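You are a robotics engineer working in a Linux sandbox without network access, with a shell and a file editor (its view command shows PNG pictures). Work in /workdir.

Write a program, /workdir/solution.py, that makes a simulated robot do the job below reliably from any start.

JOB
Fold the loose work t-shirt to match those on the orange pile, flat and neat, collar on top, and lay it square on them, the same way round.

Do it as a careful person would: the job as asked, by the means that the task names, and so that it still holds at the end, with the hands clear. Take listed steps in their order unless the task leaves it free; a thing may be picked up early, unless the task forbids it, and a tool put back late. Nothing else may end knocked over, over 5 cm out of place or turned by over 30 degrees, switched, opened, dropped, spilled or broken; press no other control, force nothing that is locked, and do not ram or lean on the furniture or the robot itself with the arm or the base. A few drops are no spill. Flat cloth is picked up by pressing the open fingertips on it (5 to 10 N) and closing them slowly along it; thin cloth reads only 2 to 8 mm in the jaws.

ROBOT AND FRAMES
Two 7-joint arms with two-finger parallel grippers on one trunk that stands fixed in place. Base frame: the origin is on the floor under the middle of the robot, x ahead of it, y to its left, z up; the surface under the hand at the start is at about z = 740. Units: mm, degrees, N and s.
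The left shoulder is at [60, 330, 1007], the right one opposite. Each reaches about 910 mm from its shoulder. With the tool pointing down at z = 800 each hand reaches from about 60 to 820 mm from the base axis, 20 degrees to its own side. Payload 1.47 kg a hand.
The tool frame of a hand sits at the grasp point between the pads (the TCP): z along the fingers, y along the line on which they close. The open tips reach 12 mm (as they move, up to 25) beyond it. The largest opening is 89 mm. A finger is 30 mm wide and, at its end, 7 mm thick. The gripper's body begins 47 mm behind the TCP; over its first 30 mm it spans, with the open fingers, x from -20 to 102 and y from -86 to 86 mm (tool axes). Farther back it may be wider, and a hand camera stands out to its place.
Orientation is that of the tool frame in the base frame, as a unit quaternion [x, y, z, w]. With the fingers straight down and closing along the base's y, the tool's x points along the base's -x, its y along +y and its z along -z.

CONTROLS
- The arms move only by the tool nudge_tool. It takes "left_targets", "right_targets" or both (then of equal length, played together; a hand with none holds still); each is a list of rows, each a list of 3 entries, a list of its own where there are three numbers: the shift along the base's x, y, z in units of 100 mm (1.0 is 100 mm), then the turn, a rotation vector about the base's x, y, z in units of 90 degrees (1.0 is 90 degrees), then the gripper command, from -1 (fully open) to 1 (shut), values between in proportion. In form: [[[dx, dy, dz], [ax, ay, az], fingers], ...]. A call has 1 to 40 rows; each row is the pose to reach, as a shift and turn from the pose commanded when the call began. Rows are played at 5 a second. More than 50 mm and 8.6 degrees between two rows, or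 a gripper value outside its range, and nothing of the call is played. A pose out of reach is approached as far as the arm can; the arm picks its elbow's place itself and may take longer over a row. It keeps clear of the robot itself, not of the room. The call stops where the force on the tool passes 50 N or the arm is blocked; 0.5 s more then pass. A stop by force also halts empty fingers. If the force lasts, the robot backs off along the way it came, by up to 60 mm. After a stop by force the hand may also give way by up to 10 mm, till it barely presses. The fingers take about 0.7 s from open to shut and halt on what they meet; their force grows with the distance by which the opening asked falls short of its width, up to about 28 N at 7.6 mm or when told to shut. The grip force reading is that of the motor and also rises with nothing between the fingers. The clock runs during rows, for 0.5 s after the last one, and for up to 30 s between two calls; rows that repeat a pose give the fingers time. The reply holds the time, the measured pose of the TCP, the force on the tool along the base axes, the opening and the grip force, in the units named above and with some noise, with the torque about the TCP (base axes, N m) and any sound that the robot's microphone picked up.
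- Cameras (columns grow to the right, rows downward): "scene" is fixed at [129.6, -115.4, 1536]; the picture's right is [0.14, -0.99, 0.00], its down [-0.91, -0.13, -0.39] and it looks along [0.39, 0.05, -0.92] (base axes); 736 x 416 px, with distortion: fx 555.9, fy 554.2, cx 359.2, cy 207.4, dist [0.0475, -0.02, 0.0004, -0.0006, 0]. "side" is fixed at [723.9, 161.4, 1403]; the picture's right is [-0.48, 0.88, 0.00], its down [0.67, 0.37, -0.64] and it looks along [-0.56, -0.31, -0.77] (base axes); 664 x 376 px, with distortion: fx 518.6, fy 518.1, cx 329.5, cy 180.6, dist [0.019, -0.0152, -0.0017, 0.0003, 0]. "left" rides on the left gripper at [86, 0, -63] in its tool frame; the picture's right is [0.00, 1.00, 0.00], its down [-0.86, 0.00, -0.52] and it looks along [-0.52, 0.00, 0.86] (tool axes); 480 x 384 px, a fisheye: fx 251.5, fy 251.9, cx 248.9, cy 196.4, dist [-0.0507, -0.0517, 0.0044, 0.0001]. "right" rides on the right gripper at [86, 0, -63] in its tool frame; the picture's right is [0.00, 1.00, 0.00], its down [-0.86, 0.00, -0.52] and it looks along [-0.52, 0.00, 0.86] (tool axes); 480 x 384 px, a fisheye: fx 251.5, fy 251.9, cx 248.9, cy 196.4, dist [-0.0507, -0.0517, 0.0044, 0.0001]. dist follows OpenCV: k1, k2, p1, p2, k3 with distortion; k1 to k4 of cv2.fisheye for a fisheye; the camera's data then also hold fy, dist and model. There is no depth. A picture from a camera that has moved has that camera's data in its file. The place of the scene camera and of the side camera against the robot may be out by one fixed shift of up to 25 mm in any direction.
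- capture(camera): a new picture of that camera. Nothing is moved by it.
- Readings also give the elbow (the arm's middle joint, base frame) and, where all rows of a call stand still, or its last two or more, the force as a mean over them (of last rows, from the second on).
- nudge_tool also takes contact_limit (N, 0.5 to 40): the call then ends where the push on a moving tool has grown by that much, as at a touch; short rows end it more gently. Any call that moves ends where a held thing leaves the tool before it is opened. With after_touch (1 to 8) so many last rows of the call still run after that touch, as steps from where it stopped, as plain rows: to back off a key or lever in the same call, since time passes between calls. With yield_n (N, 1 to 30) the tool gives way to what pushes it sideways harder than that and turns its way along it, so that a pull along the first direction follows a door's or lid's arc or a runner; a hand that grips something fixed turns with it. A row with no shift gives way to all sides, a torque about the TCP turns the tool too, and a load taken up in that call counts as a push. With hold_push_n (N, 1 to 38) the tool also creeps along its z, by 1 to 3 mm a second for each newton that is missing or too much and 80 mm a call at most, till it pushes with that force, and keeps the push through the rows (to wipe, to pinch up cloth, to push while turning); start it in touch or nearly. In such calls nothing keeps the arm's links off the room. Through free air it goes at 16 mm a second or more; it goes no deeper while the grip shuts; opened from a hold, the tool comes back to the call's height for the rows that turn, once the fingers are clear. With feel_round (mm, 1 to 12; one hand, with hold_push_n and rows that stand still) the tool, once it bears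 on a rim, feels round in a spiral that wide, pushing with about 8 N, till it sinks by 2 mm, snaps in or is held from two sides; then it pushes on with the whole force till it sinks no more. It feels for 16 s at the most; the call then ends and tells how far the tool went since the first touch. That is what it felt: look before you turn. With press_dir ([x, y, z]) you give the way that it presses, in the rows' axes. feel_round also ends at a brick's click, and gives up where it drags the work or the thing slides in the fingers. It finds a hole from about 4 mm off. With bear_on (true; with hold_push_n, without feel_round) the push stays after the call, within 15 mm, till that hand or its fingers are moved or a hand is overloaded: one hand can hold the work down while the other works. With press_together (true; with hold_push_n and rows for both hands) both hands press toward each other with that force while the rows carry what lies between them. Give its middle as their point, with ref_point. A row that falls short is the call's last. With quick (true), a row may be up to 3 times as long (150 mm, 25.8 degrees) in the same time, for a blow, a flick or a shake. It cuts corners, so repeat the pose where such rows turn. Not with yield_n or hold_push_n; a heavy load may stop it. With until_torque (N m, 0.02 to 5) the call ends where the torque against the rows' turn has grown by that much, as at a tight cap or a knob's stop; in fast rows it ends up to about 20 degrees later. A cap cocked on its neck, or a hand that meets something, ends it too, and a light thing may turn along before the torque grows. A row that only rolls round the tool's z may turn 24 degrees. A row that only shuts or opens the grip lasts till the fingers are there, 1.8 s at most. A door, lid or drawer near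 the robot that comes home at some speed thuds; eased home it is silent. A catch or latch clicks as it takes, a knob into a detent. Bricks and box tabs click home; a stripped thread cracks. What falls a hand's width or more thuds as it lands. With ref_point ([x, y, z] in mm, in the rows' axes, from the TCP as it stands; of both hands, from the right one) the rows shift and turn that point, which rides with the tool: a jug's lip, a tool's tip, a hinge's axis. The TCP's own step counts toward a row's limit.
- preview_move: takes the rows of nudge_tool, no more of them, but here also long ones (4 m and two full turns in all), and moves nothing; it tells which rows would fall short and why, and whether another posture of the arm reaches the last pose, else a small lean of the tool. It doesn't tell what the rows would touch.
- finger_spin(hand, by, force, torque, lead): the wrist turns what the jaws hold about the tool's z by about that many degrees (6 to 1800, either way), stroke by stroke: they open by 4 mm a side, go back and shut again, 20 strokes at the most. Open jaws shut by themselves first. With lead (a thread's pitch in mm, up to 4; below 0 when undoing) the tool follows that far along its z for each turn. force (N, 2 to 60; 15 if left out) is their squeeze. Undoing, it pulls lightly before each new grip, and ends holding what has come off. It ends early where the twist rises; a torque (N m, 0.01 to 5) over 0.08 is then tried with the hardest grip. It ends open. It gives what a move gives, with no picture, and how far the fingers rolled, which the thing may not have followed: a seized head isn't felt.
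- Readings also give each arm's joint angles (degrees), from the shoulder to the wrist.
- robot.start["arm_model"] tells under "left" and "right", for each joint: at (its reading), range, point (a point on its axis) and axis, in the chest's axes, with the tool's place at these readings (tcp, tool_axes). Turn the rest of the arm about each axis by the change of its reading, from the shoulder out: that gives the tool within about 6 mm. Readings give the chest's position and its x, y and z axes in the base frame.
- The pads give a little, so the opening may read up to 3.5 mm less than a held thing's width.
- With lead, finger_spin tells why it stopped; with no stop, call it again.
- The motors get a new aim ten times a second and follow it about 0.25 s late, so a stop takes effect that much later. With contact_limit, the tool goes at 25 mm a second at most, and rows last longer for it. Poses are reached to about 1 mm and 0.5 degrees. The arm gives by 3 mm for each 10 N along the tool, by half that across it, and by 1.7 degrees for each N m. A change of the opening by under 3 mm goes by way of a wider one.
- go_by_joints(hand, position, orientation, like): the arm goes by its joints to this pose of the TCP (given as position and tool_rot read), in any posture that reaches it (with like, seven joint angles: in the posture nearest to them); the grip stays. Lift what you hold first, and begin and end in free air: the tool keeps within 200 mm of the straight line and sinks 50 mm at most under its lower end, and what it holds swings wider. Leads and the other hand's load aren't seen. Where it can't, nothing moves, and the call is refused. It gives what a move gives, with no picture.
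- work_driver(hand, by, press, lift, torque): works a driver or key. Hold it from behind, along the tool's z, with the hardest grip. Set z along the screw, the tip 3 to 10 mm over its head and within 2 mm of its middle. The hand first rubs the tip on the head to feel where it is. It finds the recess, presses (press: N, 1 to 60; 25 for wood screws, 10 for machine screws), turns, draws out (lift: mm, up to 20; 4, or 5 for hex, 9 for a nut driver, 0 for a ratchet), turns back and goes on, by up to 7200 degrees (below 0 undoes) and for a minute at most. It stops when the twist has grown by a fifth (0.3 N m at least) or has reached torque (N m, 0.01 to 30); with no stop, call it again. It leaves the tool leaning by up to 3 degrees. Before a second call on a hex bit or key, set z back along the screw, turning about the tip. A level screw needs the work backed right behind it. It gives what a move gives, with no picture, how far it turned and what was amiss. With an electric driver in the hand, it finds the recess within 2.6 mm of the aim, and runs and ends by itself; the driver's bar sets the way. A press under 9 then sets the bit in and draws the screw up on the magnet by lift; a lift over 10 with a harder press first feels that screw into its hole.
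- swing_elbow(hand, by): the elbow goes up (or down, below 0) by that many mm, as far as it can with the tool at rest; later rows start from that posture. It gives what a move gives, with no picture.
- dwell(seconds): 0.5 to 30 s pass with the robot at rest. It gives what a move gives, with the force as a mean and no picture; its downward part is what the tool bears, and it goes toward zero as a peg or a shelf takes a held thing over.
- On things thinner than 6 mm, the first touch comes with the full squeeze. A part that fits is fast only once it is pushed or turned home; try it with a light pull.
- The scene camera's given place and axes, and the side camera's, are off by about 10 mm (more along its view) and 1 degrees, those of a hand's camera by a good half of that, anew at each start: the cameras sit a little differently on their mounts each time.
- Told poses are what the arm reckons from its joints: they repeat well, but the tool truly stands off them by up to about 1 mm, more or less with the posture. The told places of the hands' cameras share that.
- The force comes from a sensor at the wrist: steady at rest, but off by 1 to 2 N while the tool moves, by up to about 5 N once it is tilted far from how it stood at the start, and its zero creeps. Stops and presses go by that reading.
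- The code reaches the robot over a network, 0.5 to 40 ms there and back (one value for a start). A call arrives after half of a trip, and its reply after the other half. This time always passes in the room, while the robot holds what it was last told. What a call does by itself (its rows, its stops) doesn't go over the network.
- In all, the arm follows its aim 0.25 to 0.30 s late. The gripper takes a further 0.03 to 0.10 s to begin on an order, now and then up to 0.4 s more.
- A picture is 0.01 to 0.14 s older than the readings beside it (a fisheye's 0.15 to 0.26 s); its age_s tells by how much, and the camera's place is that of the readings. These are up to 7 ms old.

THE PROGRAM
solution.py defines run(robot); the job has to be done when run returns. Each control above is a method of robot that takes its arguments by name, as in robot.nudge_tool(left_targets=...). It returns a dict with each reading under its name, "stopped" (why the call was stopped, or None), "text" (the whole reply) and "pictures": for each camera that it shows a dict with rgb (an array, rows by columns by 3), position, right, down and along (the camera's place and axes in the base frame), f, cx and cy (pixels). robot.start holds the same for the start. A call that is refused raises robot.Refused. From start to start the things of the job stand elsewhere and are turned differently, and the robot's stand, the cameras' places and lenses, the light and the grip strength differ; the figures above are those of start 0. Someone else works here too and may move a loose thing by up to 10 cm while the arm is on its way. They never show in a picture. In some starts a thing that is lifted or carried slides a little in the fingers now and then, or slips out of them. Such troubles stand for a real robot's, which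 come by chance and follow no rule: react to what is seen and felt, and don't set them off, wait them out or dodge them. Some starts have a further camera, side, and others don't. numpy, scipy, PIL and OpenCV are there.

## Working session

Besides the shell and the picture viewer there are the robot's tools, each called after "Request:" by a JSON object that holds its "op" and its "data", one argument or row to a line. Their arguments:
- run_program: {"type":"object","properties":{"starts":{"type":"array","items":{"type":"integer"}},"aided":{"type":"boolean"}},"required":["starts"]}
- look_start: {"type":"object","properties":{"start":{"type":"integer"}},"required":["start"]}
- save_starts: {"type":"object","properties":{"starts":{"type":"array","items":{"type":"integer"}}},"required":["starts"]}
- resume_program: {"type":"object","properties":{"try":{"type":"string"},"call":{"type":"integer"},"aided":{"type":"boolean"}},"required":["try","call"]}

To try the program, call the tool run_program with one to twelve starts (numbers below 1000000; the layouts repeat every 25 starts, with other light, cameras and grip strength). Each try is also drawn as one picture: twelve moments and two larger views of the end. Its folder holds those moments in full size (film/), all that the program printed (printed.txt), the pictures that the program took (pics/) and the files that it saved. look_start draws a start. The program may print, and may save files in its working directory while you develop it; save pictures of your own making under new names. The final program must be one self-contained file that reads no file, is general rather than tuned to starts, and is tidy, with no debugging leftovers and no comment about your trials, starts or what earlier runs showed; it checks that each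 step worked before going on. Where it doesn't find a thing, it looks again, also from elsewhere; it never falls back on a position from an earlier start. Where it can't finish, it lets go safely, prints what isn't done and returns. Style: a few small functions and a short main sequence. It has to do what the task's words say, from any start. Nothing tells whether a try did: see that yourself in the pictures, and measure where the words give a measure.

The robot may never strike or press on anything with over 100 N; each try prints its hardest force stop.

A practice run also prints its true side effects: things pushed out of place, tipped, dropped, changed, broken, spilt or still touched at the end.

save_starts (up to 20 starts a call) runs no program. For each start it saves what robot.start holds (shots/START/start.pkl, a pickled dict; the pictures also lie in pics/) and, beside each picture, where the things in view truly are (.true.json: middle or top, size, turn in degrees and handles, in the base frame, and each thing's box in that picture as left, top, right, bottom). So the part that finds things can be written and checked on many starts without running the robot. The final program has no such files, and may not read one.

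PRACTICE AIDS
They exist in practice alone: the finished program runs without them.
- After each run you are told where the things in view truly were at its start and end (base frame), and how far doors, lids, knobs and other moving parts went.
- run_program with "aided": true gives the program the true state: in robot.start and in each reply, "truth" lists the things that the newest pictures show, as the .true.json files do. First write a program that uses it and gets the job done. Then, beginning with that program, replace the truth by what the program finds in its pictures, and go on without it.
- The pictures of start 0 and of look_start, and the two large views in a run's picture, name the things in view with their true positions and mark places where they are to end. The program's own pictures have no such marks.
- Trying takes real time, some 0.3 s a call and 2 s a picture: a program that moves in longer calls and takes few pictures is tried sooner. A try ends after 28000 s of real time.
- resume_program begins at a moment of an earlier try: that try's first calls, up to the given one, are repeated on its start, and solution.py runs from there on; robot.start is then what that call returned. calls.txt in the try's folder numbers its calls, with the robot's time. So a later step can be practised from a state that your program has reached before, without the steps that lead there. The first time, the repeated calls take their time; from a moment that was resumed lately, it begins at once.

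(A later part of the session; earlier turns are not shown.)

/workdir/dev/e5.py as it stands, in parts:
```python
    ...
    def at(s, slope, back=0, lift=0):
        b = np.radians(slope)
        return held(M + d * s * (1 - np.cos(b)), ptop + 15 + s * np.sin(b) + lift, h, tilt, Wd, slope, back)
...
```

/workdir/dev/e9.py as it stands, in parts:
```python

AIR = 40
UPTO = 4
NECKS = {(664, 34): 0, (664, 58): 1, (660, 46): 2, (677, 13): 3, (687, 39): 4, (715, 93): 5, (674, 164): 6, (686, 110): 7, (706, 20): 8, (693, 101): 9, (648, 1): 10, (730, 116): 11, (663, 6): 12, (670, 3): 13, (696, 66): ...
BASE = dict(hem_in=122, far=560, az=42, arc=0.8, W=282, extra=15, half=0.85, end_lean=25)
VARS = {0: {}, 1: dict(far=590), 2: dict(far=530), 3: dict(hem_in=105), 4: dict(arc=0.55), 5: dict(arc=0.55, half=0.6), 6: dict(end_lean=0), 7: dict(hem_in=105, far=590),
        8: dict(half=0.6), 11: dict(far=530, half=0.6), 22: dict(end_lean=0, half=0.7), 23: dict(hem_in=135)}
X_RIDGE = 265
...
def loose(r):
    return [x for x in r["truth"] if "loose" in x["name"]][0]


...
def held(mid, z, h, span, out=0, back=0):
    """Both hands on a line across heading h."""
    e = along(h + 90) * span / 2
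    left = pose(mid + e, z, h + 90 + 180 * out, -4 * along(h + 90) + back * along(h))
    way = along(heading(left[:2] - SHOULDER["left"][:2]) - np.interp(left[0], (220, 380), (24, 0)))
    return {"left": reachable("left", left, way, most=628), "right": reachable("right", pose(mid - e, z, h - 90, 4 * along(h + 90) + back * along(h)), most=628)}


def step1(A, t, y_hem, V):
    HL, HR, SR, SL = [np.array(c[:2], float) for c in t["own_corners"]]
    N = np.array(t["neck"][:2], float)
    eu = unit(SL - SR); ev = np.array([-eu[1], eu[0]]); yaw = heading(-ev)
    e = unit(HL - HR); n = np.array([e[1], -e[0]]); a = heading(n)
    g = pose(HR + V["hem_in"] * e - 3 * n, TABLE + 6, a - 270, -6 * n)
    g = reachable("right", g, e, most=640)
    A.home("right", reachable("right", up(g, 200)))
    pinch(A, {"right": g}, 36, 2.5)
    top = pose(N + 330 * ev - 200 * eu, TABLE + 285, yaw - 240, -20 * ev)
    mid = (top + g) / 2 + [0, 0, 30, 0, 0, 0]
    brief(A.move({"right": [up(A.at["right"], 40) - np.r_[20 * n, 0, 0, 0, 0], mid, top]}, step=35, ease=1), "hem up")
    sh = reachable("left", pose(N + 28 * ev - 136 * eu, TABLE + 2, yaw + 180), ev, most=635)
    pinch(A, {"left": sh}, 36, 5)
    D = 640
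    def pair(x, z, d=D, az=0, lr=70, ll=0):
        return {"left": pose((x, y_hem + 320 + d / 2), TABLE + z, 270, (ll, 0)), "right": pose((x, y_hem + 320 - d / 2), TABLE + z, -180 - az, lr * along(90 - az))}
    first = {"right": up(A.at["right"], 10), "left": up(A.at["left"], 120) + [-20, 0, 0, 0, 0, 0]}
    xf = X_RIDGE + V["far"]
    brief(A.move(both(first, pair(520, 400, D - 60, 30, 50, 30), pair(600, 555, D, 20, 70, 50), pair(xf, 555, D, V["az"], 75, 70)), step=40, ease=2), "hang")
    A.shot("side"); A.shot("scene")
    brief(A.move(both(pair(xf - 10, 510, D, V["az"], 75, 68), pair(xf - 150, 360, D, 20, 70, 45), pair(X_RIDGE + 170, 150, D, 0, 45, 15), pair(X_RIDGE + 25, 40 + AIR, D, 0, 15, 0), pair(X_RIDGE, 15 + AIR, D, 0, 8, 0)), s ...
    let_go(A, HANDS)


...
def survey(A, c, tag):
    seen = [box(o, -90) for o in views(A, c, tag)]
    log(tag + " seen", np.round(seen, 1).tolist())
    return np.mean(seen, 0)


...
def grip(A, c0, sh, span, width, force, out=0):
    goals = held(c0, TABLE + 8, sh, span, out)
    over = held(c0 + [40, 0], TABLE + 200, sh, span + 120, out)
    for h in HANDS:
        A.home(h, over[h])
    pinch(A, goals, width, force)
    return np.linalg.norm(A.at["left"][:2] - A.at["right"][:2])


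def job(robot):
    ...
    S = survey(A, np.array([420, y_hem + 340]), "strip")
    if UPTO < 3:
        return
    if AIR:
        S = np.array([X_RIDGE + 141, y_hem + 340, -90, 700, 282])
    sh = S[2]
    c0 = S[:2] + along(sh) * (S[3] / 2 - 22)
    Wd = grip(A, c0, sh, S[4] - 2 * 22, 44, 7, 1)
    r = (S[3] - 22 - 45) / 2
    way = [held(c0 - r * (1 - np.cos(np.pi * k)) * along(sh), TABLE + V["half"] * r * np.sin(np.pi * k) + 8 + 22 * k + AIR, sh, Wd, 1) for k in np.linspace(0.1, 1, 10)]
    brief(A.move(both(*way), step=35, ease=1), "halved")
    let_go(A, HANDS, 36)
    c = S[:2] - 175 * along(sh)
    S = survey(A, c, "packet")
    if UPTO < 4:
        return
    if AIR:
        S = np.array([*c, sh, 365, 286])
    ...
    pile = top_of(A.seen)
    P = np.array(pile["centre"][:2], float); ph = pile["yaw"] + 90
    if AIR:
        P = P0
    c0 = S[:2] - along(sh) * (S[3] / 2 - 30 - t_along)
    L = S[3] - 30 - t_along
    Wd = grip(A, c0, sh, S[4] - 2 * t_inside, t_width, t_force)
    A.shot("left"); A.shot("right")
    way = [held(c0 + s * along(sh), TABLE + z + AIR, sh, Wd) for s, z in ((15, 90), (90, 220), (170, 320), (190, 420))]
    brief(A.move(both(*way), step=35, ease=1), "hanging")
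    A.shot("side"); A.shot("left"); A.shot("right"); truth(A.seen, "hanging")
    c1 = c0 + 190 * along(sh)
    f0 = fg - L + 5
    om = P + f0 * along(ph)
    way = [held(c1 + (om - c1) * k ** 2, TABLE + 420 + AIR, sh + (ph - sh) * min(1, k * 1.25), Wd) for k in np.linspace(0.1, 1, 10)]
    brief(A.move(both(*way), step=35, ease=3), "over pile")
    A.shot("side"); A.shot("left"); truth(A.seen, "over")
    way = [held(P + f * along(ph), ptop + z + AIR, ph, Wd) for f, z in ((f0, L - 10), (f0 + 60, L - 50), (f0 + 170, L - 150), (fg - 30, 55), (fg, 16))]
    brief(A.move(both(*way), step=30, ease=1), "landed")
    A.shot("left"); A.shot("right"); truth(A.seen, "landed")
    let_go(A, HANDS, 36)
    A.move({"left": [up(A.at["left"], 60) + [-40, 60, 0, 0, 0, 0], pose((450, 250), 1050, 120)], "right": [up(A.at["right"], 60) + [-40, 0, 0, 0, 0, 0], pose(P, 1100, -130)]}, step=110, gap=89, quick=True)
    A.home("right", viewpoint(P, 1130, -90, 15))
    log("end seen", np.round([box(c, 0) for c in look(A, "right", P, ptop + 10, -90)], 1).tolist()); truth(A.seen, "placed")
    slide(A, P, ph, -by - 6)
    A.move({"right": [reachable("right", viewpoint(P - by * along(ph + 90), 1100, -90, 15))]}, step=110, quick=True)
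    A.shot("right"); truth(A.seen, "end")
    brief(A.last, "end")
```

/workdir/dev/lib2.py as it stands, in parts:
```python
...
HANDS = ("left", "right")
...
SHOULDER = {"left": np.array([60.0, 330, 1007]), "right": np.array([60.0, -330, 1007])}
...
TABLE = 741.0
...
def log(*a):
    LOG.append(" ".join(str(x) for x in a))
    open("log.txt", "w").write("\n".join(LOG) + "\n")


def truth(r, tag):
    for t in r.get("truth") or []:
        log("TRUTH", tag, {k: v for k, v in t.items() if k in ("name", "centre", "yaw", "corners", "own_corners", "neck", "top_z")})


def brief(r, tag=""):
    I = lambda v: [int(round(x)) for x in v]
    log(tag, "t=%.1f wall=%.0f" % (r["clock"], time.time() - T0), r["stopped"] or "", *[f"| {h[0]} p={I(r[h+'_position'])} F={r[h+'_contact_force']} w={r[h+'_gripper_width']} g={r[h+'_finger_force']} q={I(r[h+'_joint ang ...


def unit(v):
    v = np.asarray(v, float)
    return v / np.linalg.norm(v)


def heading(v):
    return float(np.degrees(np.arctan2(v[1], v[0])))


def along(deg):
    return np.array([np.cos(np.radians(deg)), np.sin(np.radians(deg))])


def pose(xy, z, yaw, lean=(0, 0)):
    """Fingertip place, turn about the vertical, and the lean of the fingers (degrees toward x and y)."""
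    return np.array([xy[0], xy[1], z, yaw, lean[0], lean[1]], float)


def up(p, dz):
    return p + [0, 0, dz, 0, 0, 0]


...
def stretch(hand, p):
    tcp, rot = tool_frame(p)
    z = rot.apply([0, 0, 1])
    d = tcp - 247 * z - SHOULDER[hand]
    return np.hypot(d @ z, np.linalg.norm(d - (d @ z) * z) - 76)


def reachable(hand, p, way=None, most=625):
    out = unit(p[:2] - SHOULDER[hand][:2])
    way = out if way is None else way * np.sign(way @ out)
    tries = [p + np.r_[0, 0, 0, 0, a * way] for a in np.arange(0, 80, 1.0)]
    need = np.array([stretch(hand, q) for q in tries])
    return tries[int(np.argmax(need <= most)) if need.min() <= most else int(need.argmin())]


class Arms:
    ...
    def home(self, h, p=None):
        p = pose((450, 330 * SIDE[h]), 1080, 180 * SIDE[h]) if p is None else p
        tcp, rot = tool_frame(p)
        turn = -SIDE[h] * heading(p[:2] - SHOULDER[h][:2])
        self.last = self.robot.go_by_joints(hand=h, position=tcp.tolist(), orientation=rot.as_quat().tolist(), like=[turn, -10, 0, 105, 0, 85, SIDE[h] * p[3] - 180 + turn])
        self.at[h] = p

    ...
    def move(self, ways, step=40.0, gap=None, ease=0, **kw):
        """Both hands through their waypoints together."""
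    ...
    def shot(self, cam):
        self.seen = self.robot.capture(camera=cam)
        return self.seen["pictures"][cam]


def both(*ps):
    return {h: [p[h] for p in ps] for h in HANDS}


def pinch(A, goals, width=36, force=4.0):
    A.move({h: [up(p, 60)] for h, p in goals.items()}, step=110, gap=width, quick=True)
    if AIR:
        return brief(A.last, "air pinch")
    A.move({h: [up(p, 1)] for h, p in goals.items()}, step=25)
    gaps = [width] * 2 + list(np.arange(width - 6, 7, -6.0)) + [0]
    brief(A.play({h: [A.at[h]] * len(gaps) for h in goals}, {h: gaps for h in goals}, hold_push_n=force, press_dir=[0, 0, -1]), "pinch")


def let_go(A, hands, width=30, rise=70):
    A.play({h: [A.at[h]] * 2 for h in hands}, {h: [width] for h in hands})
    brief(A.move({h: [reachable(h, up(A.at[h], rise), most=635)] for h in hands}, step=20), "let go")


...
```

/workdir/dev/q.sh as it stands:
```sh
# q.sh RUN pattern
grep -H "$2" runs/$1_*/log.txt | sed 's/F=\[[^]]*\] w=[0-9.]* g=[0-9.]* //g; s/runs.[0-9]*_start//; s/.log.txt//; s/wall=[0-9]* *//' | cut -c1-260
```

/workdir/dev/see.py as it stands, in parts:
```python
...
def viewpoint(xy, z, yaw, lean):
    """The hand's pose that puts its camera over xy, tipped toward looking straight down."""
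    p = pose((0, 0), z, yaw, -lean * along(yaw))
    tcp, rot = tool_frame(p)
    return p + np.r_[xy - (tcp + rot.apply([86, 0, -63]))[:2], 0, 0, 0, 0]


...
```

```bash
cd /workdir; bash dev/q.sh 017 TROUBLE; for s in 0 23; do grep -v TRUTH runs/017_start$s/log.txt | sed 's/F=\[[^]]*\] w=[0-9.]* g=[0-9.]* //g' | cut -c1-260; done; tail -qn2 runs/017_*/log.txt | cut -c1-250
```

```text
11:TROUBLE: None ['right hand out of reach, approached as far as the arm can: row 2 (row 2: the arm is stretched; short by 55.0 mm and 6.0 degrees)']
23:TROUBLE: None ['right hand out of reach, approached as far as the arm can: row 2 (row 2: the arm is stretched; short by 43.0 mm and 4.0 degrees)']
23:TROUBLE: None ['left hand out of reach, approached as far as the arm can: row 26 (row 26: the arm would meet the other arm; short by 24.0 mm and 0.0 degrees)']
6:TROUBLE: None ['right hand out of reach, approached as far as the arm can: row 2 (row 2: the arm is stretched; short by 22.0 mm and 2.0 degrees)']
layout 0 {}
y_hem -250
air pinch t=13.9 wall=15  | l p=[450, 330, 1105] q=[0, -16, 0, 111, 0, 85, 0] | r p=[601, 15, 833] q=[32, 47, 1, 70, 1, 69, 102]
hem up t=17.1 wall=17  | l p=[450, 330, 1105] q=[0, -16, 0, 111, 0, 85, 0] | r p=[326, -167, 1049] q=[36, -48, 3, 147, -12, 65, 102]
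air pinch t=19.6 wall=19  | l p=[635, -102, 828] q=[32, 62, 13, 45, -14, 71, 43] | r p=[326, -167, 1049] q=[36, -48, 3, 147, -12, 65, 102]
hang t=27.4 wall=27  | l p=[801, 390, 1304] q=[5, 18, -12, 77, 24, 17, 68] | r p=[808, -269, 1302] q=[141, -50, -104, 53, 0, 45, 40]
laid t=33.6 wall=35  | l p=[265, 390, 820] q=[-7, -42, -14, 178, -13, 44, 82] | r p=[266, -253, 820] q=[42, -49, -41, 178, -31, 46, 33]
let go t=36.0 wall=37  | l p=[264, 389, 892] q=[-6, -55, -10, 170, -10, 64, 82] | r p=[264, -253, 891] q=[43, -62, -33, 171, -23, 65, 35]
ridge [265.   0.] -0.0 hem 380 sleeve 518
air pinch t=55.3 wall=58  | l p=[758, 239, 837] q=[8, 59, -1, 49, 0, 72, 65] | r p=[641, -226, 837] q=[8, 31, 2, 97, -1, 52, -79]
side over t=59.9 wall=62  | l p=[345, 239, 824] q=[12, -26, 9, 172, 0, 22, 143] | r p=[457, -225, 823] q=[-3, -3, 12, 156, -52, 4, -29]
let go t=62.4 wall=65  | l p=[346, 239, 898] q=[14, -40, 6, 166, 0, 41, 142] | r p=[458, -226, 896] q=[13, -18, 2, 157, -19, 17, -58]
strip seen [[475.5, 27.0, -86.0, 752.2, 320.4, -4.3], [470.2, 38.3, -86.9, 749.5, 318.0, -3.9]]
air pinch t=80.0 wall=83  | l p=[524, -235, 834] q=[51, 58, -2, 54, 6, 61, 47] | r p=[285, -238, 834] q=[-5, -45, 37, 173, 33, 46, 0]
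halved t=88.0 wall=90  | l p=[526, 395, 836] q=[-78, 77, 95, 116, -74, 92, 39] | r p=[284, 390, 835] q=[60, 62, 28, 52, -33, 59, 86]
let go t=90.3 wall=94  | l p=[526, 395, 906] q=[-78, 73, 102, 112, -67, 97, 38] | r p=[283, 390, 905] q=[61, 58, 29, 48, -31, 66, 85]
packet seen [[475.3, 27.8, -86.3, 753.8, 320.9, -3.8], [470.9, 41.9, -86.4, 741.4, 316.4, -3.7]]
by 115
down t=106.9 wall=111  | l p=[412, 265, 1155] q=[42, -16, -26, 99, -4, 103, -164] | r p=[438, -766, 879] q=[-64, 30, 17, 92, -5, 64, -139]
pushed t=110.0 wall=115  | l p=[412, 265, 1155] q=[42, -16, -26, 99, -4, 103, -164] | r p=[430, -620, 877] q=[-61, 10, 22, 120, 1, 54, -133]
Traceback (most recent call last):
  File "solution.py", line 173, in run
    job(robot)
    ~~~^^^^^^^
  File "solution.py", line 405, in job
    Wd = grip(A, c0, sh, S[4] - 2 * t_inside, t_width, t_force)
  File "solution.py", line 349, in grip
    A.home(h, over[h])
    ~~~~~~^^^^^^^^^^^^
  File "solution.py", line 105, in home
    self.last = self.robot.go_by_joints(hand=h, position=tcp.tolist(), orientation=rot.as_quat().tolist(), like=[turn, -10, 0, 105, 0, 85, SIDE[h] * p[3] - 180 + turn])
                ~~~~~~~~~~~~~~~~~~~~~~~^^^^^^^^^^^^^^^^^^^^^^^^^^^^^^^^^^^^^^^^^^^^^^^^^^^^^^^^^^^^^^^^^^^^^^^^^^^^^^^^^^^^^^^^^^^^^^^^^^^^^^^^^^^^^^^^^^^^^^^^^^^^^^^^^
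Refused: it found no way there; nothing moved

layout 23 {'hem_in': 135}
y_hem -220.34107479455338
TROUBLE: None ['right hand out of reach, approached as far as the arm can: row 2 (row 2: the arm is stretched; short by 43.0 mm and 4.0 degrees)']
air pinch t=11.5 wall=12  | l p=[450, 330, 1105] q=[0, -17, 0, 111, 0, 85, 0] | r p=[673, 78, 870] q=[20, 74, 6, 24, 35, 84, 88]
hem up t=14.4 wall=15  | l p=[450, 330, 1105] q=[0, -17, 0, 111, 0, 85, 0] | r p=[400, -98, 1050] q=[39, -26, 1, 133, -14, 57, 106]
air pinch t=17.0 wall=17  | l p=[708, -34, 829] q=[27, 63, 9, 44, -14, 66, 36] | r p=[401, -98, 1049] q=[39, -25, 1, 133, -14, 57, 106]
hang t=24.6 wall=23  | l p=[801, 419, 1304] q=[4, 19, -14, 75, 32, 19, 61] | r p=[808, -238, 1303] q=[144, -46, -110, 55, 7, 41, 38]
laid t=29.9 wall=31  | l p=[265, 420, 821] q=[-12, -39, -16, 176, -14, 43, 76] | r p=[264, -224, 821] q=[44, -43, -32, 177, -21, 40, 35]
let go t=33.0 wall=34  | l p=[265, 421, 890] q=[-12, -50, -13, 169, -11, 61, 76] | r p=[265, -224, 891] q=[45, -56, -27, 170, -17, 60, 36]
ridge [265.   0.] -0.0 hem 380 sleeve 518
air pinch t=48.7 wall=51  | l p=[757, 269, 835] q=[6, 58, -1, 51, 1, 71, 63] | r p=[639, -197, 834] q=[12, 32, 2, 96, -1, 52, -77]
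side over t=53.4 wall=55  | l p=[346, 269, 826] q=[8, -28, 7, 174, 0, 22, 136] | r p=[458, -196, 825] q=[6, -2, 8, 153, -54, 7, -24]
let go t=55.7 wall=58  | l p=[345, 268, 897] q=[9, -42, 6, 168, 2, 42, 135] | r p=[458, -196, 895] q=[17, -15, 2, 154, -23, 19, -50]
strip seen [[547.7, 97.7, -86.0, 734.0, 301.4, -4.6], [538.5, 97.5, -87.1, 731.7, 308.4, -4.4]]
air pinch t=72.0 wall=75  | l p=[526, -206, 834] q=[48, 57, 0, 53, 4, 68, 47] | r p=[286, -208, 834] q=[-4, -41, 42, 170, 36, 45, 4]
TROUBLE: None ['left hand out of reach, approached as far as the arm can: row 26 (row 26: the arm would meet the other arm; short by 24.0 mm and 0.0 degrees)']
halved t=80.5 wall=82  | l p=[527, 416, 876] q=[-81, 65, 94, 114, -63, 87, 32] | r p=[284, 414, 852] q=[61, 61, 27, 53, -34, 52, 88]
let go t=83.0 wall=85  | l p=[526, 417, 947] q=[-81, 61, 101, 108, -57, 94, 30] | r p=[284, 414, 922] q=[63, 58, 28, 47, -32, 61, 86]
Traceback (most recent call last):
  File "solution.py", line 173, in run
    job(robot)
    ~~~^^^^^^^
  File "solution.py", line 385, in job
    S = survey(A, c, "packet")
  File "solution.py", line 311, in survey
    seen = [box(o, -90) for o in views(A, c, tag)]
                                 ~~~~~^^^^^^^^^^^
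  File "solution.py", line 304, in views
    A.home("right", pose((400, -400), 1050, -180)); A.home("left", viewpoint(c + [70, 0], 1130, 180, 8))
                                                    ~~~~~~^^^^^^^^^^^^^^^^^^^^^^^^^^^^^^^^^^^^^^^^^^^^^^
  File "solution.py", line 105, in home
    self.last = self.robot.go_by_joints(hand=h, position=tcp.tolist(), orientation=rot.as_quat().tolist(), like=[turn, -10, 0, 105, 0, 85, SIDE[h] * p[3] - 180 + turn])
                ~~~~~~~~~~~~~~~~~~~~~~~^^^^^^^^^^^^^^^^^^^^^^^^^^^^^^^^^^^^^^^^^^^^^^^^^^^^^^^^^^^^^^^^^^^^^^^^^^^^^^^^^^^^^^^^^^^^^^^^^^^^^^^^^^^^^^^^^^^^^^^^^^^^^^^^^
Refused: it found no way there; nothing moved

Refused: it found no way there; nothing moved

Refused: it found no way there; nothing moved

Refused: it found no way there; nothing moved

Refused: it found no way there; nothing moved

Refused: it found no way there; nothing moved

Refused: it found no way there; nothing moved
```

```bash
cd /workdir; python3 - <<'EOF'
s=open('dev/e9.py').read()
a=s.index('    r = (S[3] - 22 - 45) / 2'); b=s.index('    S = survey(A, c, "packet")')
s=s[:a]+'''    at = lambda s, z: held(c0 - s * along(sh), TABLE + z + AIR, sh, Wd, 1)
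    brief(A.move(both(at(0, 60), at(-20, 200), at(-40, V["lift"])), step=30, ease=1), "drawn")
    A.shot("scene"); truth(A.seen, "drawn")
    brief(A.move(both(at(60, V["lift"]), at(160, 300), at(260, 270)), step=35, ease=1), "upright")
    A.shot("scene"); A.shot("right"); A.shot("left"); truth(A.seen, "upright")
    N = c0 - 480 * along(sh) if AIR else np.array(loose(A.seen)["neck"][:2], float)
    end = N + V["short"] * along(sh)
    log("neck from grip", (c0 - N) @ along(sh), (c0 - N) @ along(sh + 90))
    way = [held(end + s * along(sh), TABLE + z + AIR, sh, Wd, 1) for s, z in ((110, 200), (40, 100), (0, 32))]
    brief(A.move(both(*way), step=30, ease=1), "halved")
    let_go(A, HANDS, 36)
    c = N + 160 * along(sh)
'''+s[b:]
s=s.replace('half=0.85','lift=335, short=25').replace('half=0.6','lift=290').replace('half=0.7','lift=370')
s=s.replace('    A.home("right", reachable("right", up(g, 200)))\n','    A.home("right", reachable("right", up(g, 150)))\n')
s=s.replace('Wd = grip(A, c0, sh, S[4] - 2 * t_inside, t_width, t_force)','Wd = grip(A, c0, sh, S[4] - 2 * t_inside, t_width, t_force, 1)')
a=s.index('t_force, 1)')
s=s[:a]+s[a:].replace('sh, Wd) for','sh, Wd, 1) for').replace('1.25), Wd)','1.25), Wd, 1)').replace('ph, Wd)','ph, Wd, 1)')
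s=s.replace('pose((450, 250), 1050, 120)]','pose((450, 250), 1050, 200)]')
s=s.replace('g = reachable("right", g, e, most=640)','g = reachable("right", g, e, most=635)')
open('dev/e9.py','w').write(s)
s=open('dev/lib2.py').read()
s=s.replace('A.move({h: [up(p, 60)] for h, p in goals.items()}, step=110','A.move({h: [reachable(h, up(p, 60), most=642)] for h, p in goals.items()}, step=110')
open('dev/lib2.py','w').write(s)
EOF
cat dev/lib2.py dev/see.py dev/e9.py > solution.py
python3 - <<'EOF'
import sys; sys.path.insert(0,'/workdir/dev')
exec(open('/workdir/dev/lib2.py').read())
# hem point of layout 23
HL,HR=np.array([550,432.]),np.array([717,-32.])
e=unit(HL-HR); n=np.array([e[1],-e[0]])
g=pose(HR+135*e-3*n,TABLE+6,heading(n)-270,-6*n)
print(g,stretch('right',g))
for a in range(0,80,10): print(a,stretch('right',g+np.r_[0,0,0,0,a*e]))
EOF
```

```text
[ 668.45982609   94.00734707  747.         -250.20549637   -5.64547956
   -2.03188596] 693.7411104556046
0 693.7411104556046
10 682.7976811301353
20 674.7741250932226
30 669.9308478493517
40 668.4192167653993
50 670.2773767251248
60 675.4296189809735
70 683.6886738480047
```

```bash
cd /workdir; python3 - <<'EOF'
s=open('dev/e9.py').read()
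s=s.replace('''def step1(A, t, y_hem, V):
''','''def nearer(A, t):
    HL, HR, SR, SL = [np.array(c[:2], float) for c in t["own_corners"]]
    N = np.array(t["neck"][:2], float)
    eu = unit(SL - SR); ev = np.array([-eu[1], eu[0]]); yaw = heading(-ev)
    far = np.linalg.norm(HR + 125 * unit(HL - HR) - SHOULDER["right"][:2]) - 680
    if far < 0:
        return t
    g = pose(N - 150 * eu + 338 * ev, TABLE + 8, yaw - 170)
    A.home("right", up(g, 150))
    pinch(A, {"right": g}, 50, 5)
    by = (far + 15) * along(yaw - 130)
    brief(A.move({"right": [up(A.at["right"], 10), up(A.at["right"], 10) + np.r_[by, 0, 0, 0, 0]]}, step=20), "nearer")
    let_go(A, ["right"])
    A.move({"right": [viewpoint(N + 200 * ev, 1100, -180, 8)]}, step=110, gap=89, quick=True)
    A.shot("right"); truth(A.seen, "nearer")
    t = loose(A.seen)
    if AIR:
        t["own_corners"] = [np.array(c[:2]) + by for c in t["own_corners"]]; t["neck"] = N + by
    return t


def step1(A, t, y_hem, V):
    t = nearer(A, t)
''')
open('dev/e9.py','w').write(s)
EOF
cat dev/lib2.py dev/see.py dev/e9.py > solution.py
```

```text
(no output)
```

Request:
{"op": "run_program", "data": {
  "starts": [0,6,22,23],
  "aided": true
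}}

```text
start 0: the program ran to its end; ended at 118 s after 61 calls; force stops 0; side effects: none; picture: runs/018_start0/film.png
truly, at the start (base frame, mm): loose work t-shirt middle [455.0, 51.0, 744.0], its own corners (two of the hem, then the upper outer ends) [[474.0, 364.0, 747.0], [642.0, -100.0, 746.0], [534.0, -328.0, 741.0], [531.0, 395.0, 741.0]], the middle of its top edge [664.0, 34.0, 742.0], 64% lying open
truly, at the end (base frame, mm): loose work t-shirt middle [455.0, 51.0, 744.0], its own corners (two of the hem, then the upper outer ends) [[474.0, 364.0, 747.0], [642.0, -100.0, 746.0], [534.0, -328.0, 741.0], [531.0, 395.0, 741.0]], the middle of its top edge [664.0, 34.0, 742.0], 64% lying open; folded orange t-shirt middle [428.0, -577.0, 789.0], turned -87.0 degrees; folded orange t-shirt middle [437.0, -577.0, 769.0], turned -86.0 degrees; folded orange t-shirt middle [442.0, -574.0, 749.0], turned -88.0 degrees
crashed

start 6: the program ran to its end; ended at 124 s after 68 calls; force stops 0; side effects: none; picture: runs/018_start6/film.png
truly, at the start (base frame, mm): loose work t-shirt middle [465.0, 151.0, 744.0], its own corners (two of the hem, then the upper outer ends) [[439.0, 464.0, 747.0], [671.0, 28.0, 746.0], [596.0, -213.0, 741.0], [492.0, 503.0, 741.0]], the middle of its top edge [674.0, 164.0, 742.0], 64% lying open
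truly, at the end (base frame, mm): loose work t-shirt middle [465.0, 151.0, 744.0], its own corners (two of the hem, then the upper outer ends) [[439.0, 464.0, 747.0], [671.0, 28.0, 746.0], [596.0, -213.0, 741.0], [492.0, 503.0, 741.0]], the middle of its top edge [674.0, 164.0, 742.0], 64% lying open; folded orange t-shirt middle [517.0, -470.0, 789.0], turned -92.0 degrees; folded orange t-shirt middle [527.0, -477.0, 769.0], turned -91.0 degrees; folded orange t-shirt middle [533.0, -475.0, 749.0], turned -94.0 degrees
crashed

start 22: the program ran to its end; ended at 125 s after 61 calls; force stops 0; side effects: none; picture: runs/018_start22/film.png
truly, at the start (base frame, mm): loose work t-shirt middle [458.0, -18.0, 744.0], its own corners (two of the hem, then the upper outer ends) [[469.0, 296.0, 747.0], [648.0, -165.0, 746.0], [545.0, -396.0, 741.0], [526.0, 328.0, 741.0]], the middle of its top edge [667.0, -31.0, 742.0], 64% lying open
truly, at the end (base frame, mm): loose work t-shirt middle [458.0, -18.0, 744.0], its own corners (two of the hem, then the upper outer ends) [[469.0, 296.0, 747.0], [648.0, -165.0, 746.0], [545.0, -396.0, 741.0], [526.0, 328.0, 741.0]], the middle of its top edge [667.0, -31.0, 742.0], 64% lying open; folded orange t-shirt middle [421.0, -656.0, 789.0], turned -96.0 degrees; folded orange t-shirt middle [431.0, -668.0, 769.0], turned -95.0 degrees; folded orange t-shirt middle [436.0, -665.0, 749.0], turned -98.0 degrees
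crashed

start 23: the program ran to its end; ended at 122 s after 68 calls; force stops 0; side effects: none; picture: runs/018_start23/film.png
truly, at the start (base frame, mm): loose work t-shirt middle [530.0, 119.0, 744.0], its own corners (two of the hem, then the upper outer ends) [[550.0, 432.0, 747.0], [717.0, -32.0, 746.0], [608.0, -261.0, 741.0], [607.0, 463.0, 741.0]], the middle of its top edge [739.0, 102.0, 742.0], 64% lying open
truly, at the end (base frame, mm): loose work t-shirt middle [530.0, 119.0, 744.0], its own corners (two of the hem, then the upper outer ends) [[550.0, 432.0, 747.0], [717.0, -32.0, 746.0], [608.0, -261.0, 741.0], [607.0, 463.0, 741.0]], the middle of its top edge [739.0, 102.0, 742.0], 64% lying open; folded orange t-shirt middle [529.0, -457.0, 789.0], turned -96.0 degrees; folded orange t-shirt middle [539.0, -469.0, 769.0], turned -95.0 degrees; folded orange t-shirt middle [544.0, -466.0, 749.0], turned -97.0 degrees
crashed
```

```bash
cd /workdir; bash dev/q.sh 018 TROUBLE; for s in 23; do grep -v TRUTH runs/018_start$s/log.txt | sed 's/F=\[[^]]*\] w=[0-9.]* g=[0-9.]* //g' | cut -c1-260; done; tail -qn2 runs/018_*/log.txt | cut -c1-250
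```

```text
layout 23 {'hem_in': 135}
y_hem -220.34107479455338
air pinch t=10.5 wall=9  | l p=[450, 330, 1105] q=[0, -17, 0, 111, 0, 85, 0] | r p=[401, -49, 835] q=[24, 7, 16, 133, -3, 40, 32]
nearer t=12.0 wall=10  | l p=[450, 330, 1105] q=[0, -17, 0, 111, 0, 85, 0] | r p=[353, -108, 844] q=[23, -8, 15, 148, 3, 40, 25]
let go t=14.3 wall=12  | l p=[450, 330, 1105] q=[0, -17, 0, 111, 0, 85, 0] | r p=[351, -108, 914] q=[23, -16, 14, 142, 4, 54, 24]
air pinch t=18.6 wall=17  | l p=[450, 330, 1105] q=[0, -17, 0, 111, 0, 85, 0] | r p=[621, 36, 832] q=[32, 56, 1, 54, 1, 76, 103]
hem up t=21.9 wall=19  | l p=[450, 330, 1105] q=[0, -17, 0, 111, 0, 85, 0] | r p=[352, -158, 1049] q=[36, -42, 1, 144, -12, 62, 102]
air pinch t=23.7 wall=21  | l p=[659, -92, 827] q=[32, 63, 12, 45, -15, 68, 42] | r p=[351, -158, 1049] q=[36, -42, 1, 144, -12, 62, 102]
hang t=30.6 wall=25  | l p=[802, 419, 1306] q=[4, 19, -14, 74, 31, 19, 62] | r p=[809, -239, 1303] q=[144, -47, -107, 55, 4, 42, 40]
laid t=36.2 wall=30  | l p=[265, 419, 821] q=[-12, -39, -16, 176, -15, 43, 76] | r p=[265, -223, 821] q=[46, -44, -35, 177, -25, 41, 37]
let go t=38.4 wall=32  | l p=[265, 419, 891] q=[-11, -51, -13, 169, -12, 62, 76] | r p=[265, -224, 891] q=[47, -57, -29, 170, -19, 60, 39]
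ridge [265.   0.] -0.0 hem 380 sleeve 518
air pinch t=57.9 wall=48  | l p=[758, 268, 833] q=[6, 58, -2, 52, 1, 71, 63] | r p=[640, -195, 834] q=[11, 32, 2, 95, -1, 53, -76]
side over t=63.3 wall=52  | l p=[347, 269, 829] q=[9, -28, 6, 173, 0, 23, 136] | r p=[459, -197, 825] q=[6, -2, 8, 153, -54, 7, -24]
let go t=65.6 wall=54  | l p=[346, 268, 897] q=[9, -42, 6, 168, 1, 42, 136] | r p=[459, -196, 896] q=[17, -15, 2, 155, -24, 18, -50]
strip seen [[548.2, 97.6, -86.2, 734.1, 301.8, -4.4], [536.1, 99.0, -86.1, 728.2, 308.8, -4.4]]
air pinch t=83.2 wall=69  | l p=[526, -206, 834] q=[48, 58, 0, 52, 3, 68, 47] | r p=[285, -208, 835] q=[-4, -42, 42, 170, 36, 46, 5]
drawn t=86.1 wall=71  | l p=[518, -238, 1138] q=[50, 33, 1, 55, 3, 63, 50] | r p=[286, -248, 1141] q=[-12, -50, 16, 126, 13, 98, 2]
upright t=88.7 wall=74  | l p=[527, 52, 1076] q=[33, 17, -3, 77, 3, 89, 29] | r p=[285, 52, 1076] q=[-24, -31, 66, 107, 26, 84, 38]
neck from grip 480.0 5.684341886080802e-14
halved t=91.7 wall=80  | l p=[526, 247, 838] q=[20, 14, -10, 122, 4, 49, 7] | r p=[285, 246, 837] q=[-67, -54, 119, 87, 47, 66, 44]
let go t=94.0 wall=82  | l p=[526, 246, 908] q=[20, 7, -10, 118, 2, 59, 9] | r p=[285, 247, 909] q=[-67, -50, 114, 82, 43, 74, 46]
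packet seen [[545.1, 97.5, -86.4, 734.2, 295.6, -4.5], [535.3, 90.8, -87.4, 730.1, 308.1, -4.8]]
by 145
down t=111.4 wall=97  | l p=[413, 112, 1155] q=[43, -4, -13, 89, 3, 102, -149] | r p=[509, -644, 877] q=[-35, 22, -3, 102, 7, 59, -125]
pushed t=114.7 wall=100  | l p=[413, 112, 1155] q=[43, -4, -13, 89, 3, 102, -149] | r p=[527, -470, 878] q=[-23, 10, 4, 119, 6, 52, -107]
Traceback (most recent call last):
  File "solution.py", line 173, in run
    job(robot)
    ~~~^^^^^^^
  File "solution.py", line 434, in job
    Wd = grip(A, c0, sh, S[4] - 2 * t_inside, t_width, t_force, 1)
  File "solution.py", line 371, in grip
    A.home(h, over[h])
    ~~~~~~^^^^^^^^^^^^
  File "solution.py", line 105, in home
    self.last = self.robot.go_by_joints(hand=h, position=tcp.tolist(), orientation=rot.as_quat().tolist(), like=[turn, -10, 0, 105, 0, 85, SIDE[h] * p[3] - 180 + turn])
                ~~~~~~~~~~~~~~~~~~~~~~~^^^^^^^^^^^^^^^^^^^^^^^^^^^^^^^^^^^^^^^^^^^^^^^^^^^^^^^^^^^^^^^^^^^^^^^^^^^^^^^^^^^^^^^^^^^^^^^^^^^^^^^^^^^^^^^^^^^^^^^^^^^^^^^^^
Refused: it found no way there; nothing moved

Refused: it found no way there; nothing moved

Refused: it found no way there; nothing moved

Refused: it found no way there; nothing moved

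Refused: it found no way there; nothing moved
```

```bash
cd /workdir; python3 - <<'EOF'
s=open('dev/e9.py').read()
s=s.replace('''    over = held(c0 + [40, 0], TABLE + 200, sh, span + 120, out)
    for h in HANDS:
        A.home(h, over[h])
''','''    over = held(np.array([c0[0] + 40, min(c0[1], 40)]), TABLE + 200, sh, span + 120, out)
    for h in HANDS:
        A.home(h, over[h])
    if c0[1] > 40:
        A.move(both(held(c0 + [20, 0], TABLE + 150, sh, span + 40, out)), step=45)
''').replace('AIR = 40','AIR = 0')
open('dev/e9.py','w').write(s)
EOF
cat dev/lib2.py dev/see.py dev/e9.py > solution.py
```

```text
(no output)
```

Request:
{"op": "run_program", "data": {
  "starts": [0,1,2,3,4,5,6,7,8,11,22,23],
  "aided": true
}}

```text
start 0: the program ran to its end; ended at 199 s after 100 calls; force stops 0; side effects: none; picture: runs/019_start0/film.png
truly, at the start (base frame, mm): loose work t-shirt middle [455.0, 51.0, 744.0], its own corners (two of the hem, then the upper outer ends) [[474.0, 364.0, 747.0], [642.0, -100.0, 746.0], [534.0, -328.0, 741.0], [531.0, 395.0, 741.0]], the middle of its top edge [664.0, 34.0, 742.0], 64% lying open
truly, at the end (base frame, mm): loose work t-shirt middle [389.0, -609.0, 810.0], its own corners (two of the hem, then the upper outer ends) [[530.0, -471.0, 827.0], [560.0, -622.0, 830.0], [374.0, -595.0, 845.0], [224.0, -516.0, 766.0]], the middle of its top edge [432.0, -731.0, 817.0], 31% lying open; folded orange t-shirt middle [428.0, -572.0, 789.0], turned -87.0 degrees; folded orange t-shirt middle [437.0, -569.0, 769.0], turned -85.0 degrees; folded orange t-shirt middle [442.0, -571.0, 749.0], turned -87.0 degrees

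start 1: the program ran to its end; ended at 205 s after 100 calls; force stops 0; side effects: none; picture: runs/019_start1/film.png
truly, at the start (base frame, mm): loose work t-shirt middle [454.0, 44.0, 744.0], its own corners (two of the hem, then the upper outer ends) [[427.0, 357.0, 747.0], [662.0, -78.0, 746.0], [589.0, -320.0, 741.0], [478.0, 396.0, 741.0]], the middle of its top edge [664.0, 58.0, 742.0], 64% lying open
truly, at the end (base frame, mm): loose work t-shirt middle [515.0, -630.0, 810.0], its own corners (two of the hem, then the upper outer ends) [[694.0, -460.0, 803.0], [664.0, -600.0, 856.0], [495.0, -719.0, 854.0], [329.0, -614.0, 741.0]], the middle of its top edge [587.0, -727.0, 782.0], 32% lying open; folded orange t-shirt middle [536.0, -579.0, 789.0], turned -77.0 degrees; folded orange t-shirt middle [544.0, -582.0, 769.0], turned -75.0 degrees; folded orange t-shirt middle [548.0, -580.0, 749.0], turned -77.0 degrees

start 2: the program ran to its end; ended at 212 s after 100 calls; force stops 0; side effects: crew tee is still touched; picture: runs/019_start2/film.png
truly, at the start (base frame, mm): loose work t-shirt middle [451.0, 65.0, 744.0], its own corners (two of the hem, then the upper outer ends) [[474.0, 378.0, 747.0], [637.0, -88.0, 746.0], [526.0, -315.0, 741.0], [531.0, 409.0, 741.0]], the middle of its top edge [660.0, 46.0, 742.0], 64% lying open
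truly, at the end (base frame, mm): loose work t-shirt middle [383.0, -477.0, 792.0], its own corners (two of the hem, then the upper outer ends) [[617.0, -473.0, 846.0], [547.0, -660.0, 835.0], [364.0, -345.0, 745.0], [241.0, -432.0, 752.0]], the middle of its top edge [228.0, -292.0, 742.0], 40% lying open; folded orange t-shirt middle [463.0, -567.0, 789.0], turned -99.0 degrees; folded orange t-shirt middle [473.0, -578.0, 769.0], turned -97.0 degrees; folded orange t-shirt middle [476.0, -577.0, 749.0], turned -99.0 degrees

start 3: the program ran to its end; ended at 203 s after 100 calls; force stops 0; side effects: crew tee is still touched; picture: runs/019_start3/film.png
truly, at the start (base frame, mm): loose work t-shirt middle [468.0, 4.0, 744.0], its own corners (two of the hem, then the upper outer ends) [[448.0, 318.0, 747.0], [672.0, -122.0, 746.0], [593.0, -362.0, 741.0], [501.0, 356.0, 741.0]], the middle of its top edge [677.0, 13.0, 742.0], 64% lying open
truly, at the end (base frame, mm): loose work t-shirt middle [367.0, -536.0, 788.0], its own corners (two of the hem, then the upper outer ends) [[502.0, -502.0, 841.0], [560.0, -716.0, 826.0], [365.0, -448.0, 745.0], [252.0, -472.0, 758.0]], the middle of its top edge [234.0, -373.0, 742.0], 37% lying open; folded orange t-shirt middle [434.0, -628.0, 789.0], turned -77.0 degrees; folded orange t-shirt middle [442.0, -632.0, 769.0], turned -76.0 degrees; folded orange t-shirt middle [446.0, -629.0, 749.0], turned -77.0 degrees

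start 4: the program ran to its end; ended at 208 s after 100 calls; force stops 0; side effects: none; picture: runs/019_start4/film.png
truly, at the start (base frame, mm): loose work t-shirt middle [478.0, 41.0, 744.0], its own corners (two of the hem, then the upper outer ends) [[474.0, 355.0, 747.0], [676.0, -96.0, 746.0], [584.0, -332.0, 741.0], [529.0, 390.0, 741.0]], the middle of its top edge [687.0, 39.0, 742.0], 64% lying open
truly, at the end (base frame, mm): loose work t-shirt middle [444.0, -647.0, 822.0], its own corners (two of the hem, then the upper outer ends) [[543.0, -512.0, 823.0], [533.0, -681.0, 845.0], [380.0, -688.0, 855.0], [445.0, -653.0, 803.0]], the middle of its top edge [464.0, -769.0, 826.0], 25% lying open; folded orange t-shirt middle [459.0, -598.0, 789.0], turned -96.0 degrees; folded orange t-shirt middle [468.0, -607.0, 769.0], turned -95.0 degrees; folded orange t-shirt middle [472.0, -609.0, 749.0], turned -96.0 degrees

start 5: the program ran to its end; ended at 231 s after 109 calls; force stops 0; side effects: none; picture: runs/019_start5/film.png
truly, at the start (base frame, mm): loose work t-shirt middle [509.0, 132.0, 744.0], its own corners (two of the hem, then the upper outer ends) [[560.0, 442.0, 747.0], [680.0, -38.0, 746.0], [548.0, -254.0, 741.0], [620.0, 467.0, 741.0]], the middle of its top edge [715.0, 93.0, 742.0], 64% lying open
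truly, at the end (base frame, mm): loose work t-shirt middle [507.0, -585.0, 810.0], its own corners (two of the hem, then the upper outer ends) [[656.0, -427.0, 827.0], [699.0, -593.0, 820.0], [486.0, -659.0, 855.0], [364.0, -551.0, 741.0]], the middle of its top edge [563.0, -689.0, 785.0], 31% lying open; folded orange t-shirt middle [549.0, -544.0, 789.0], turned -86.0 degrees; folded orange t-shirt middle [559.0, -540.0, 769.0], turned -85.0 degrees; folded orange t-shirt middle [563.0, -541.0, 749.0], turned -86.0 degrees

start 6: the program ran to its end; ended at 230 s after 109 calls; force stops 0; side effects: none; picture: runs/019_start6/film.png
truly, at the start (base frame, mm): loose work t-shirt middle [465.0, 151.0, 744.0], its own corners (two of the hem, then the upper outer ends) [[439.0, 464.0, 747.0], [671.0, 28.0, 746.0], [596.0, -213.0, 741.0], [492.0, 503.0, 741.0]], the middle of its top edge [674.0, 164.0, 742.0], 64% lying open
truly, at the end (base frame, mm): loose work t-shirt middle [433.0, -388.0, 788.0], its own corners (two of the hem, then the upper outer ends) [[661.0, -310.0, 821.0], [665.0, -617.0, 811.0], [397.0, -268.0, 745.0], [303.0, -287.0, 765.0]], the middle of its top edge [264.0, -225.0, 742.0], 40% lying open; folded orange t-shirt middle [520.0, -472.0, 789.0], turned -89.0 degrees; folded orange t-shirt middle [529.0, -471.0, 769.0], turned -88.0 degrees; folded orange t-shirt middle [534.0, -471.0, 749.0], turned -90.0 degrees

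start 7: the program ran to its end; ended at 224 s after 109 calls; force stops 0; side effects: none; picture: runs/019_start7/film.png
truly, at the start (base frame, mm): loose work t-shirt middle [483.0, 162.0, 744.0], its own corners (two of the hem, then the upper outer ends) [[555.0, 467.0, 747.0], [642.0, -19.0, 746.0], [497.0, -226.0, 741.0], [616.0, 488.0, 741.0]], the middle of its top edge [686.0, 110.0, 742.0], 63% lying open
truly, at the end (base frame, mm): loose work t-shirt middle [490.0, -557.0, 819.0], its own corners (two of the hem, then the upper outer ends) [[691.0, -427.0, 808.0], [592.0, -602.0, 839.0], [421.0, -602.0, 842.0], [439.0, -533.0, 866.0]], the middle of its top edge [526.0, -675.0, 800.0], 28% lying open; folded orange t-shirt middle [515.0, -498.0, 789.0], turned -95.0 degrees; folded orange t-shirt middle [526.0, -504.0, 769.0], turned -93.0 degrees; folded orange t-shirt middle [529.0, -507.0, 749.0], turned -95.0 degrees

start 8: the program ran to its end; ended at 203 s after 100 calls; force stops 0; side effects: crew tee is still touched; picture: runs/019_start8/film.png
truly, at the start (base frame, mm): loose work t-shirt middle [496.0, 30.0, 744.0], its own corners (two of the hem, then the upper outer ends) [[505.0, 343.0, 747.0], [689.0, -115.0, 746.0], [588.0, -347.0, 741.0], [561.0, 376.0, 741.0]], the middle of its top edge [706.0, 20.0, 742.0], 64% lying open; folded orange t-shirt middle [456.0, -574.0, 789.0], turned -83.0 degrees; folded orange t-shirt middle [465.0, -573.0, 769.0], turned -82.0 degrees; folded orange t-shirt middle [470.0, -565.0, 749.0], turned -84.0 degrees
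truly, at the end (base frame, mm): loose work t-shirt middle [404.0, -492.0, 788.0], its own corners (two of the hem, then the upper outer ends) [[573.0, -447.0, 826.0], [576.0, -613.0, 820.0], [391.0, -388.0, 745.0], [273.0, -443.0, 756.0]], the middle of its top edge [259.0, -330.0, 742.0], 38% lying open; folded orange t-shirt middle [480.0, -578.0, 789.0], turned -76.0 degrees; folded orange t-shirt middle [488.0, -583.0, 769.0], turned -75.0 degrees; folded orange t-shirt middle [492.0, -580.0, 749.0], turned -76.0 degrees

start 11: the program ran to its end; ended at 235 s after 109 calls; force stops 0; side effects: none; picture: runs/019_start11/film.png
truly, at the start (base frame, mm): loose work t-shirt middle [520.0, 122.0, 744.0], its own corners (two of the hem, then the upper outer ends) [[524.0, 436.0, 747.0], [715.0, -19.0, 746.0], [618.0, -253.0, 741.0], [579.0, 470.0, 741.0]], the middle of its top edge [730.0, 116.0, 742.0], 64% lying open
truly, at the end (base frame, mm): loose work t-shirt middle [464.0, -507.0, 809.0], its own corners (two of the hem, then the upper outer ends) [[674.0, -348.0, 792.0], [372.0, -301.0, 746.0], [512.0, -520.0, 834.0], [303.0, -555.0, 741.0]], the middle of its top edge [593.0, -640.0, 817.0], 30% lying open; folded orange t-shirt middle [547.0, -494.0, 789.0], turned -95.0 degrees; folded orange t-shirt middle [558.0, -500.0, 769.0], turned -94.0 degrees; folded orange t-shirt middle [561.0, -502.0, 749.0], turned -96.0 degrees

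start 22: the program ran to its end; ended at 216 s after 100 calls; force stops 0; side effects: crew tee is still touched; picture: runs/019_start22/film.png
truly, at the start (base frame, mm): loose work t-shirt middle [458.0, -18.0, 744.0], its own corners (two of the hem, then the upper outer ends) [[469.0, 296.0, 747.0], [648.0, -165.0, 746.0], [545.0, -396.0, 741.0], [526.0, 328.0, 741.0]], the middle of its top edge [667.0, -31.0, 742.0], 64% lying open
truly, at the end (base frame, mm): loose work t-shirt middle [370.0, -575.0, 788.0], its own corners (two of the hem, then the upper outer ends) [[583.0, -535.0, 844.0], [527.0, -764.0, 817.0], [348.0, -473.0, 745.0], [223.0, -485.0, 775.0]], the middle of its top edge [224.0, -402.0, 742.0], 38% lying open; folded orange t-shirt middle [449.0, -660.0, 789.0], turned -86.0 degrees; folded orange t-shirt middle [459.0, -656.0, 769.0], turned -85.0 degrees; folded orange t-shirt middle [462.0, -658.0, 749.0], turned -86.0 degrees

start 23: the program ran to its end; ended at 213 s after 109 calls; force stops 0; side effects: none; picture: runs/019_start23/film.png
truly, at the start (base frame, mm): loose work t-shirt middle [530.0, 119.0, 744.0], its own corners (two of the hem, then the upper outer ends) [[550.0, 432.0, 747.0], [717.0, -32.0, 746.0], [608.0, -261.0, 741.0], [607.0, 463.0, 741.0]], the middle of its top edge [739.0, 102.0, 742.0], 64% lying open
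truly, at the end (base frame, mm): loose work t-shirt middle [426.0, -387.0, 785.0], its own corners (two of the hem, then the upper outer ends) [[720.0, -368.0, 805.0], [588.0, -553.0, 817.0], [343.0, -243.0, 745.0], [284.0, -365.0, 756.0]], the middle of its top edge [221.0, -251.0, 711.0], 43% lying open; folded orange t-shirt middle [532.0, -454.0, 789.0], turned -96.0 degrees; folded orange t-shirt middle [542.0, -462.0, 769.0], turned -95.0 degrees; folded orange t-shirt middle [545.0, -464.0, 749.0], turned -96.0 degrees
```

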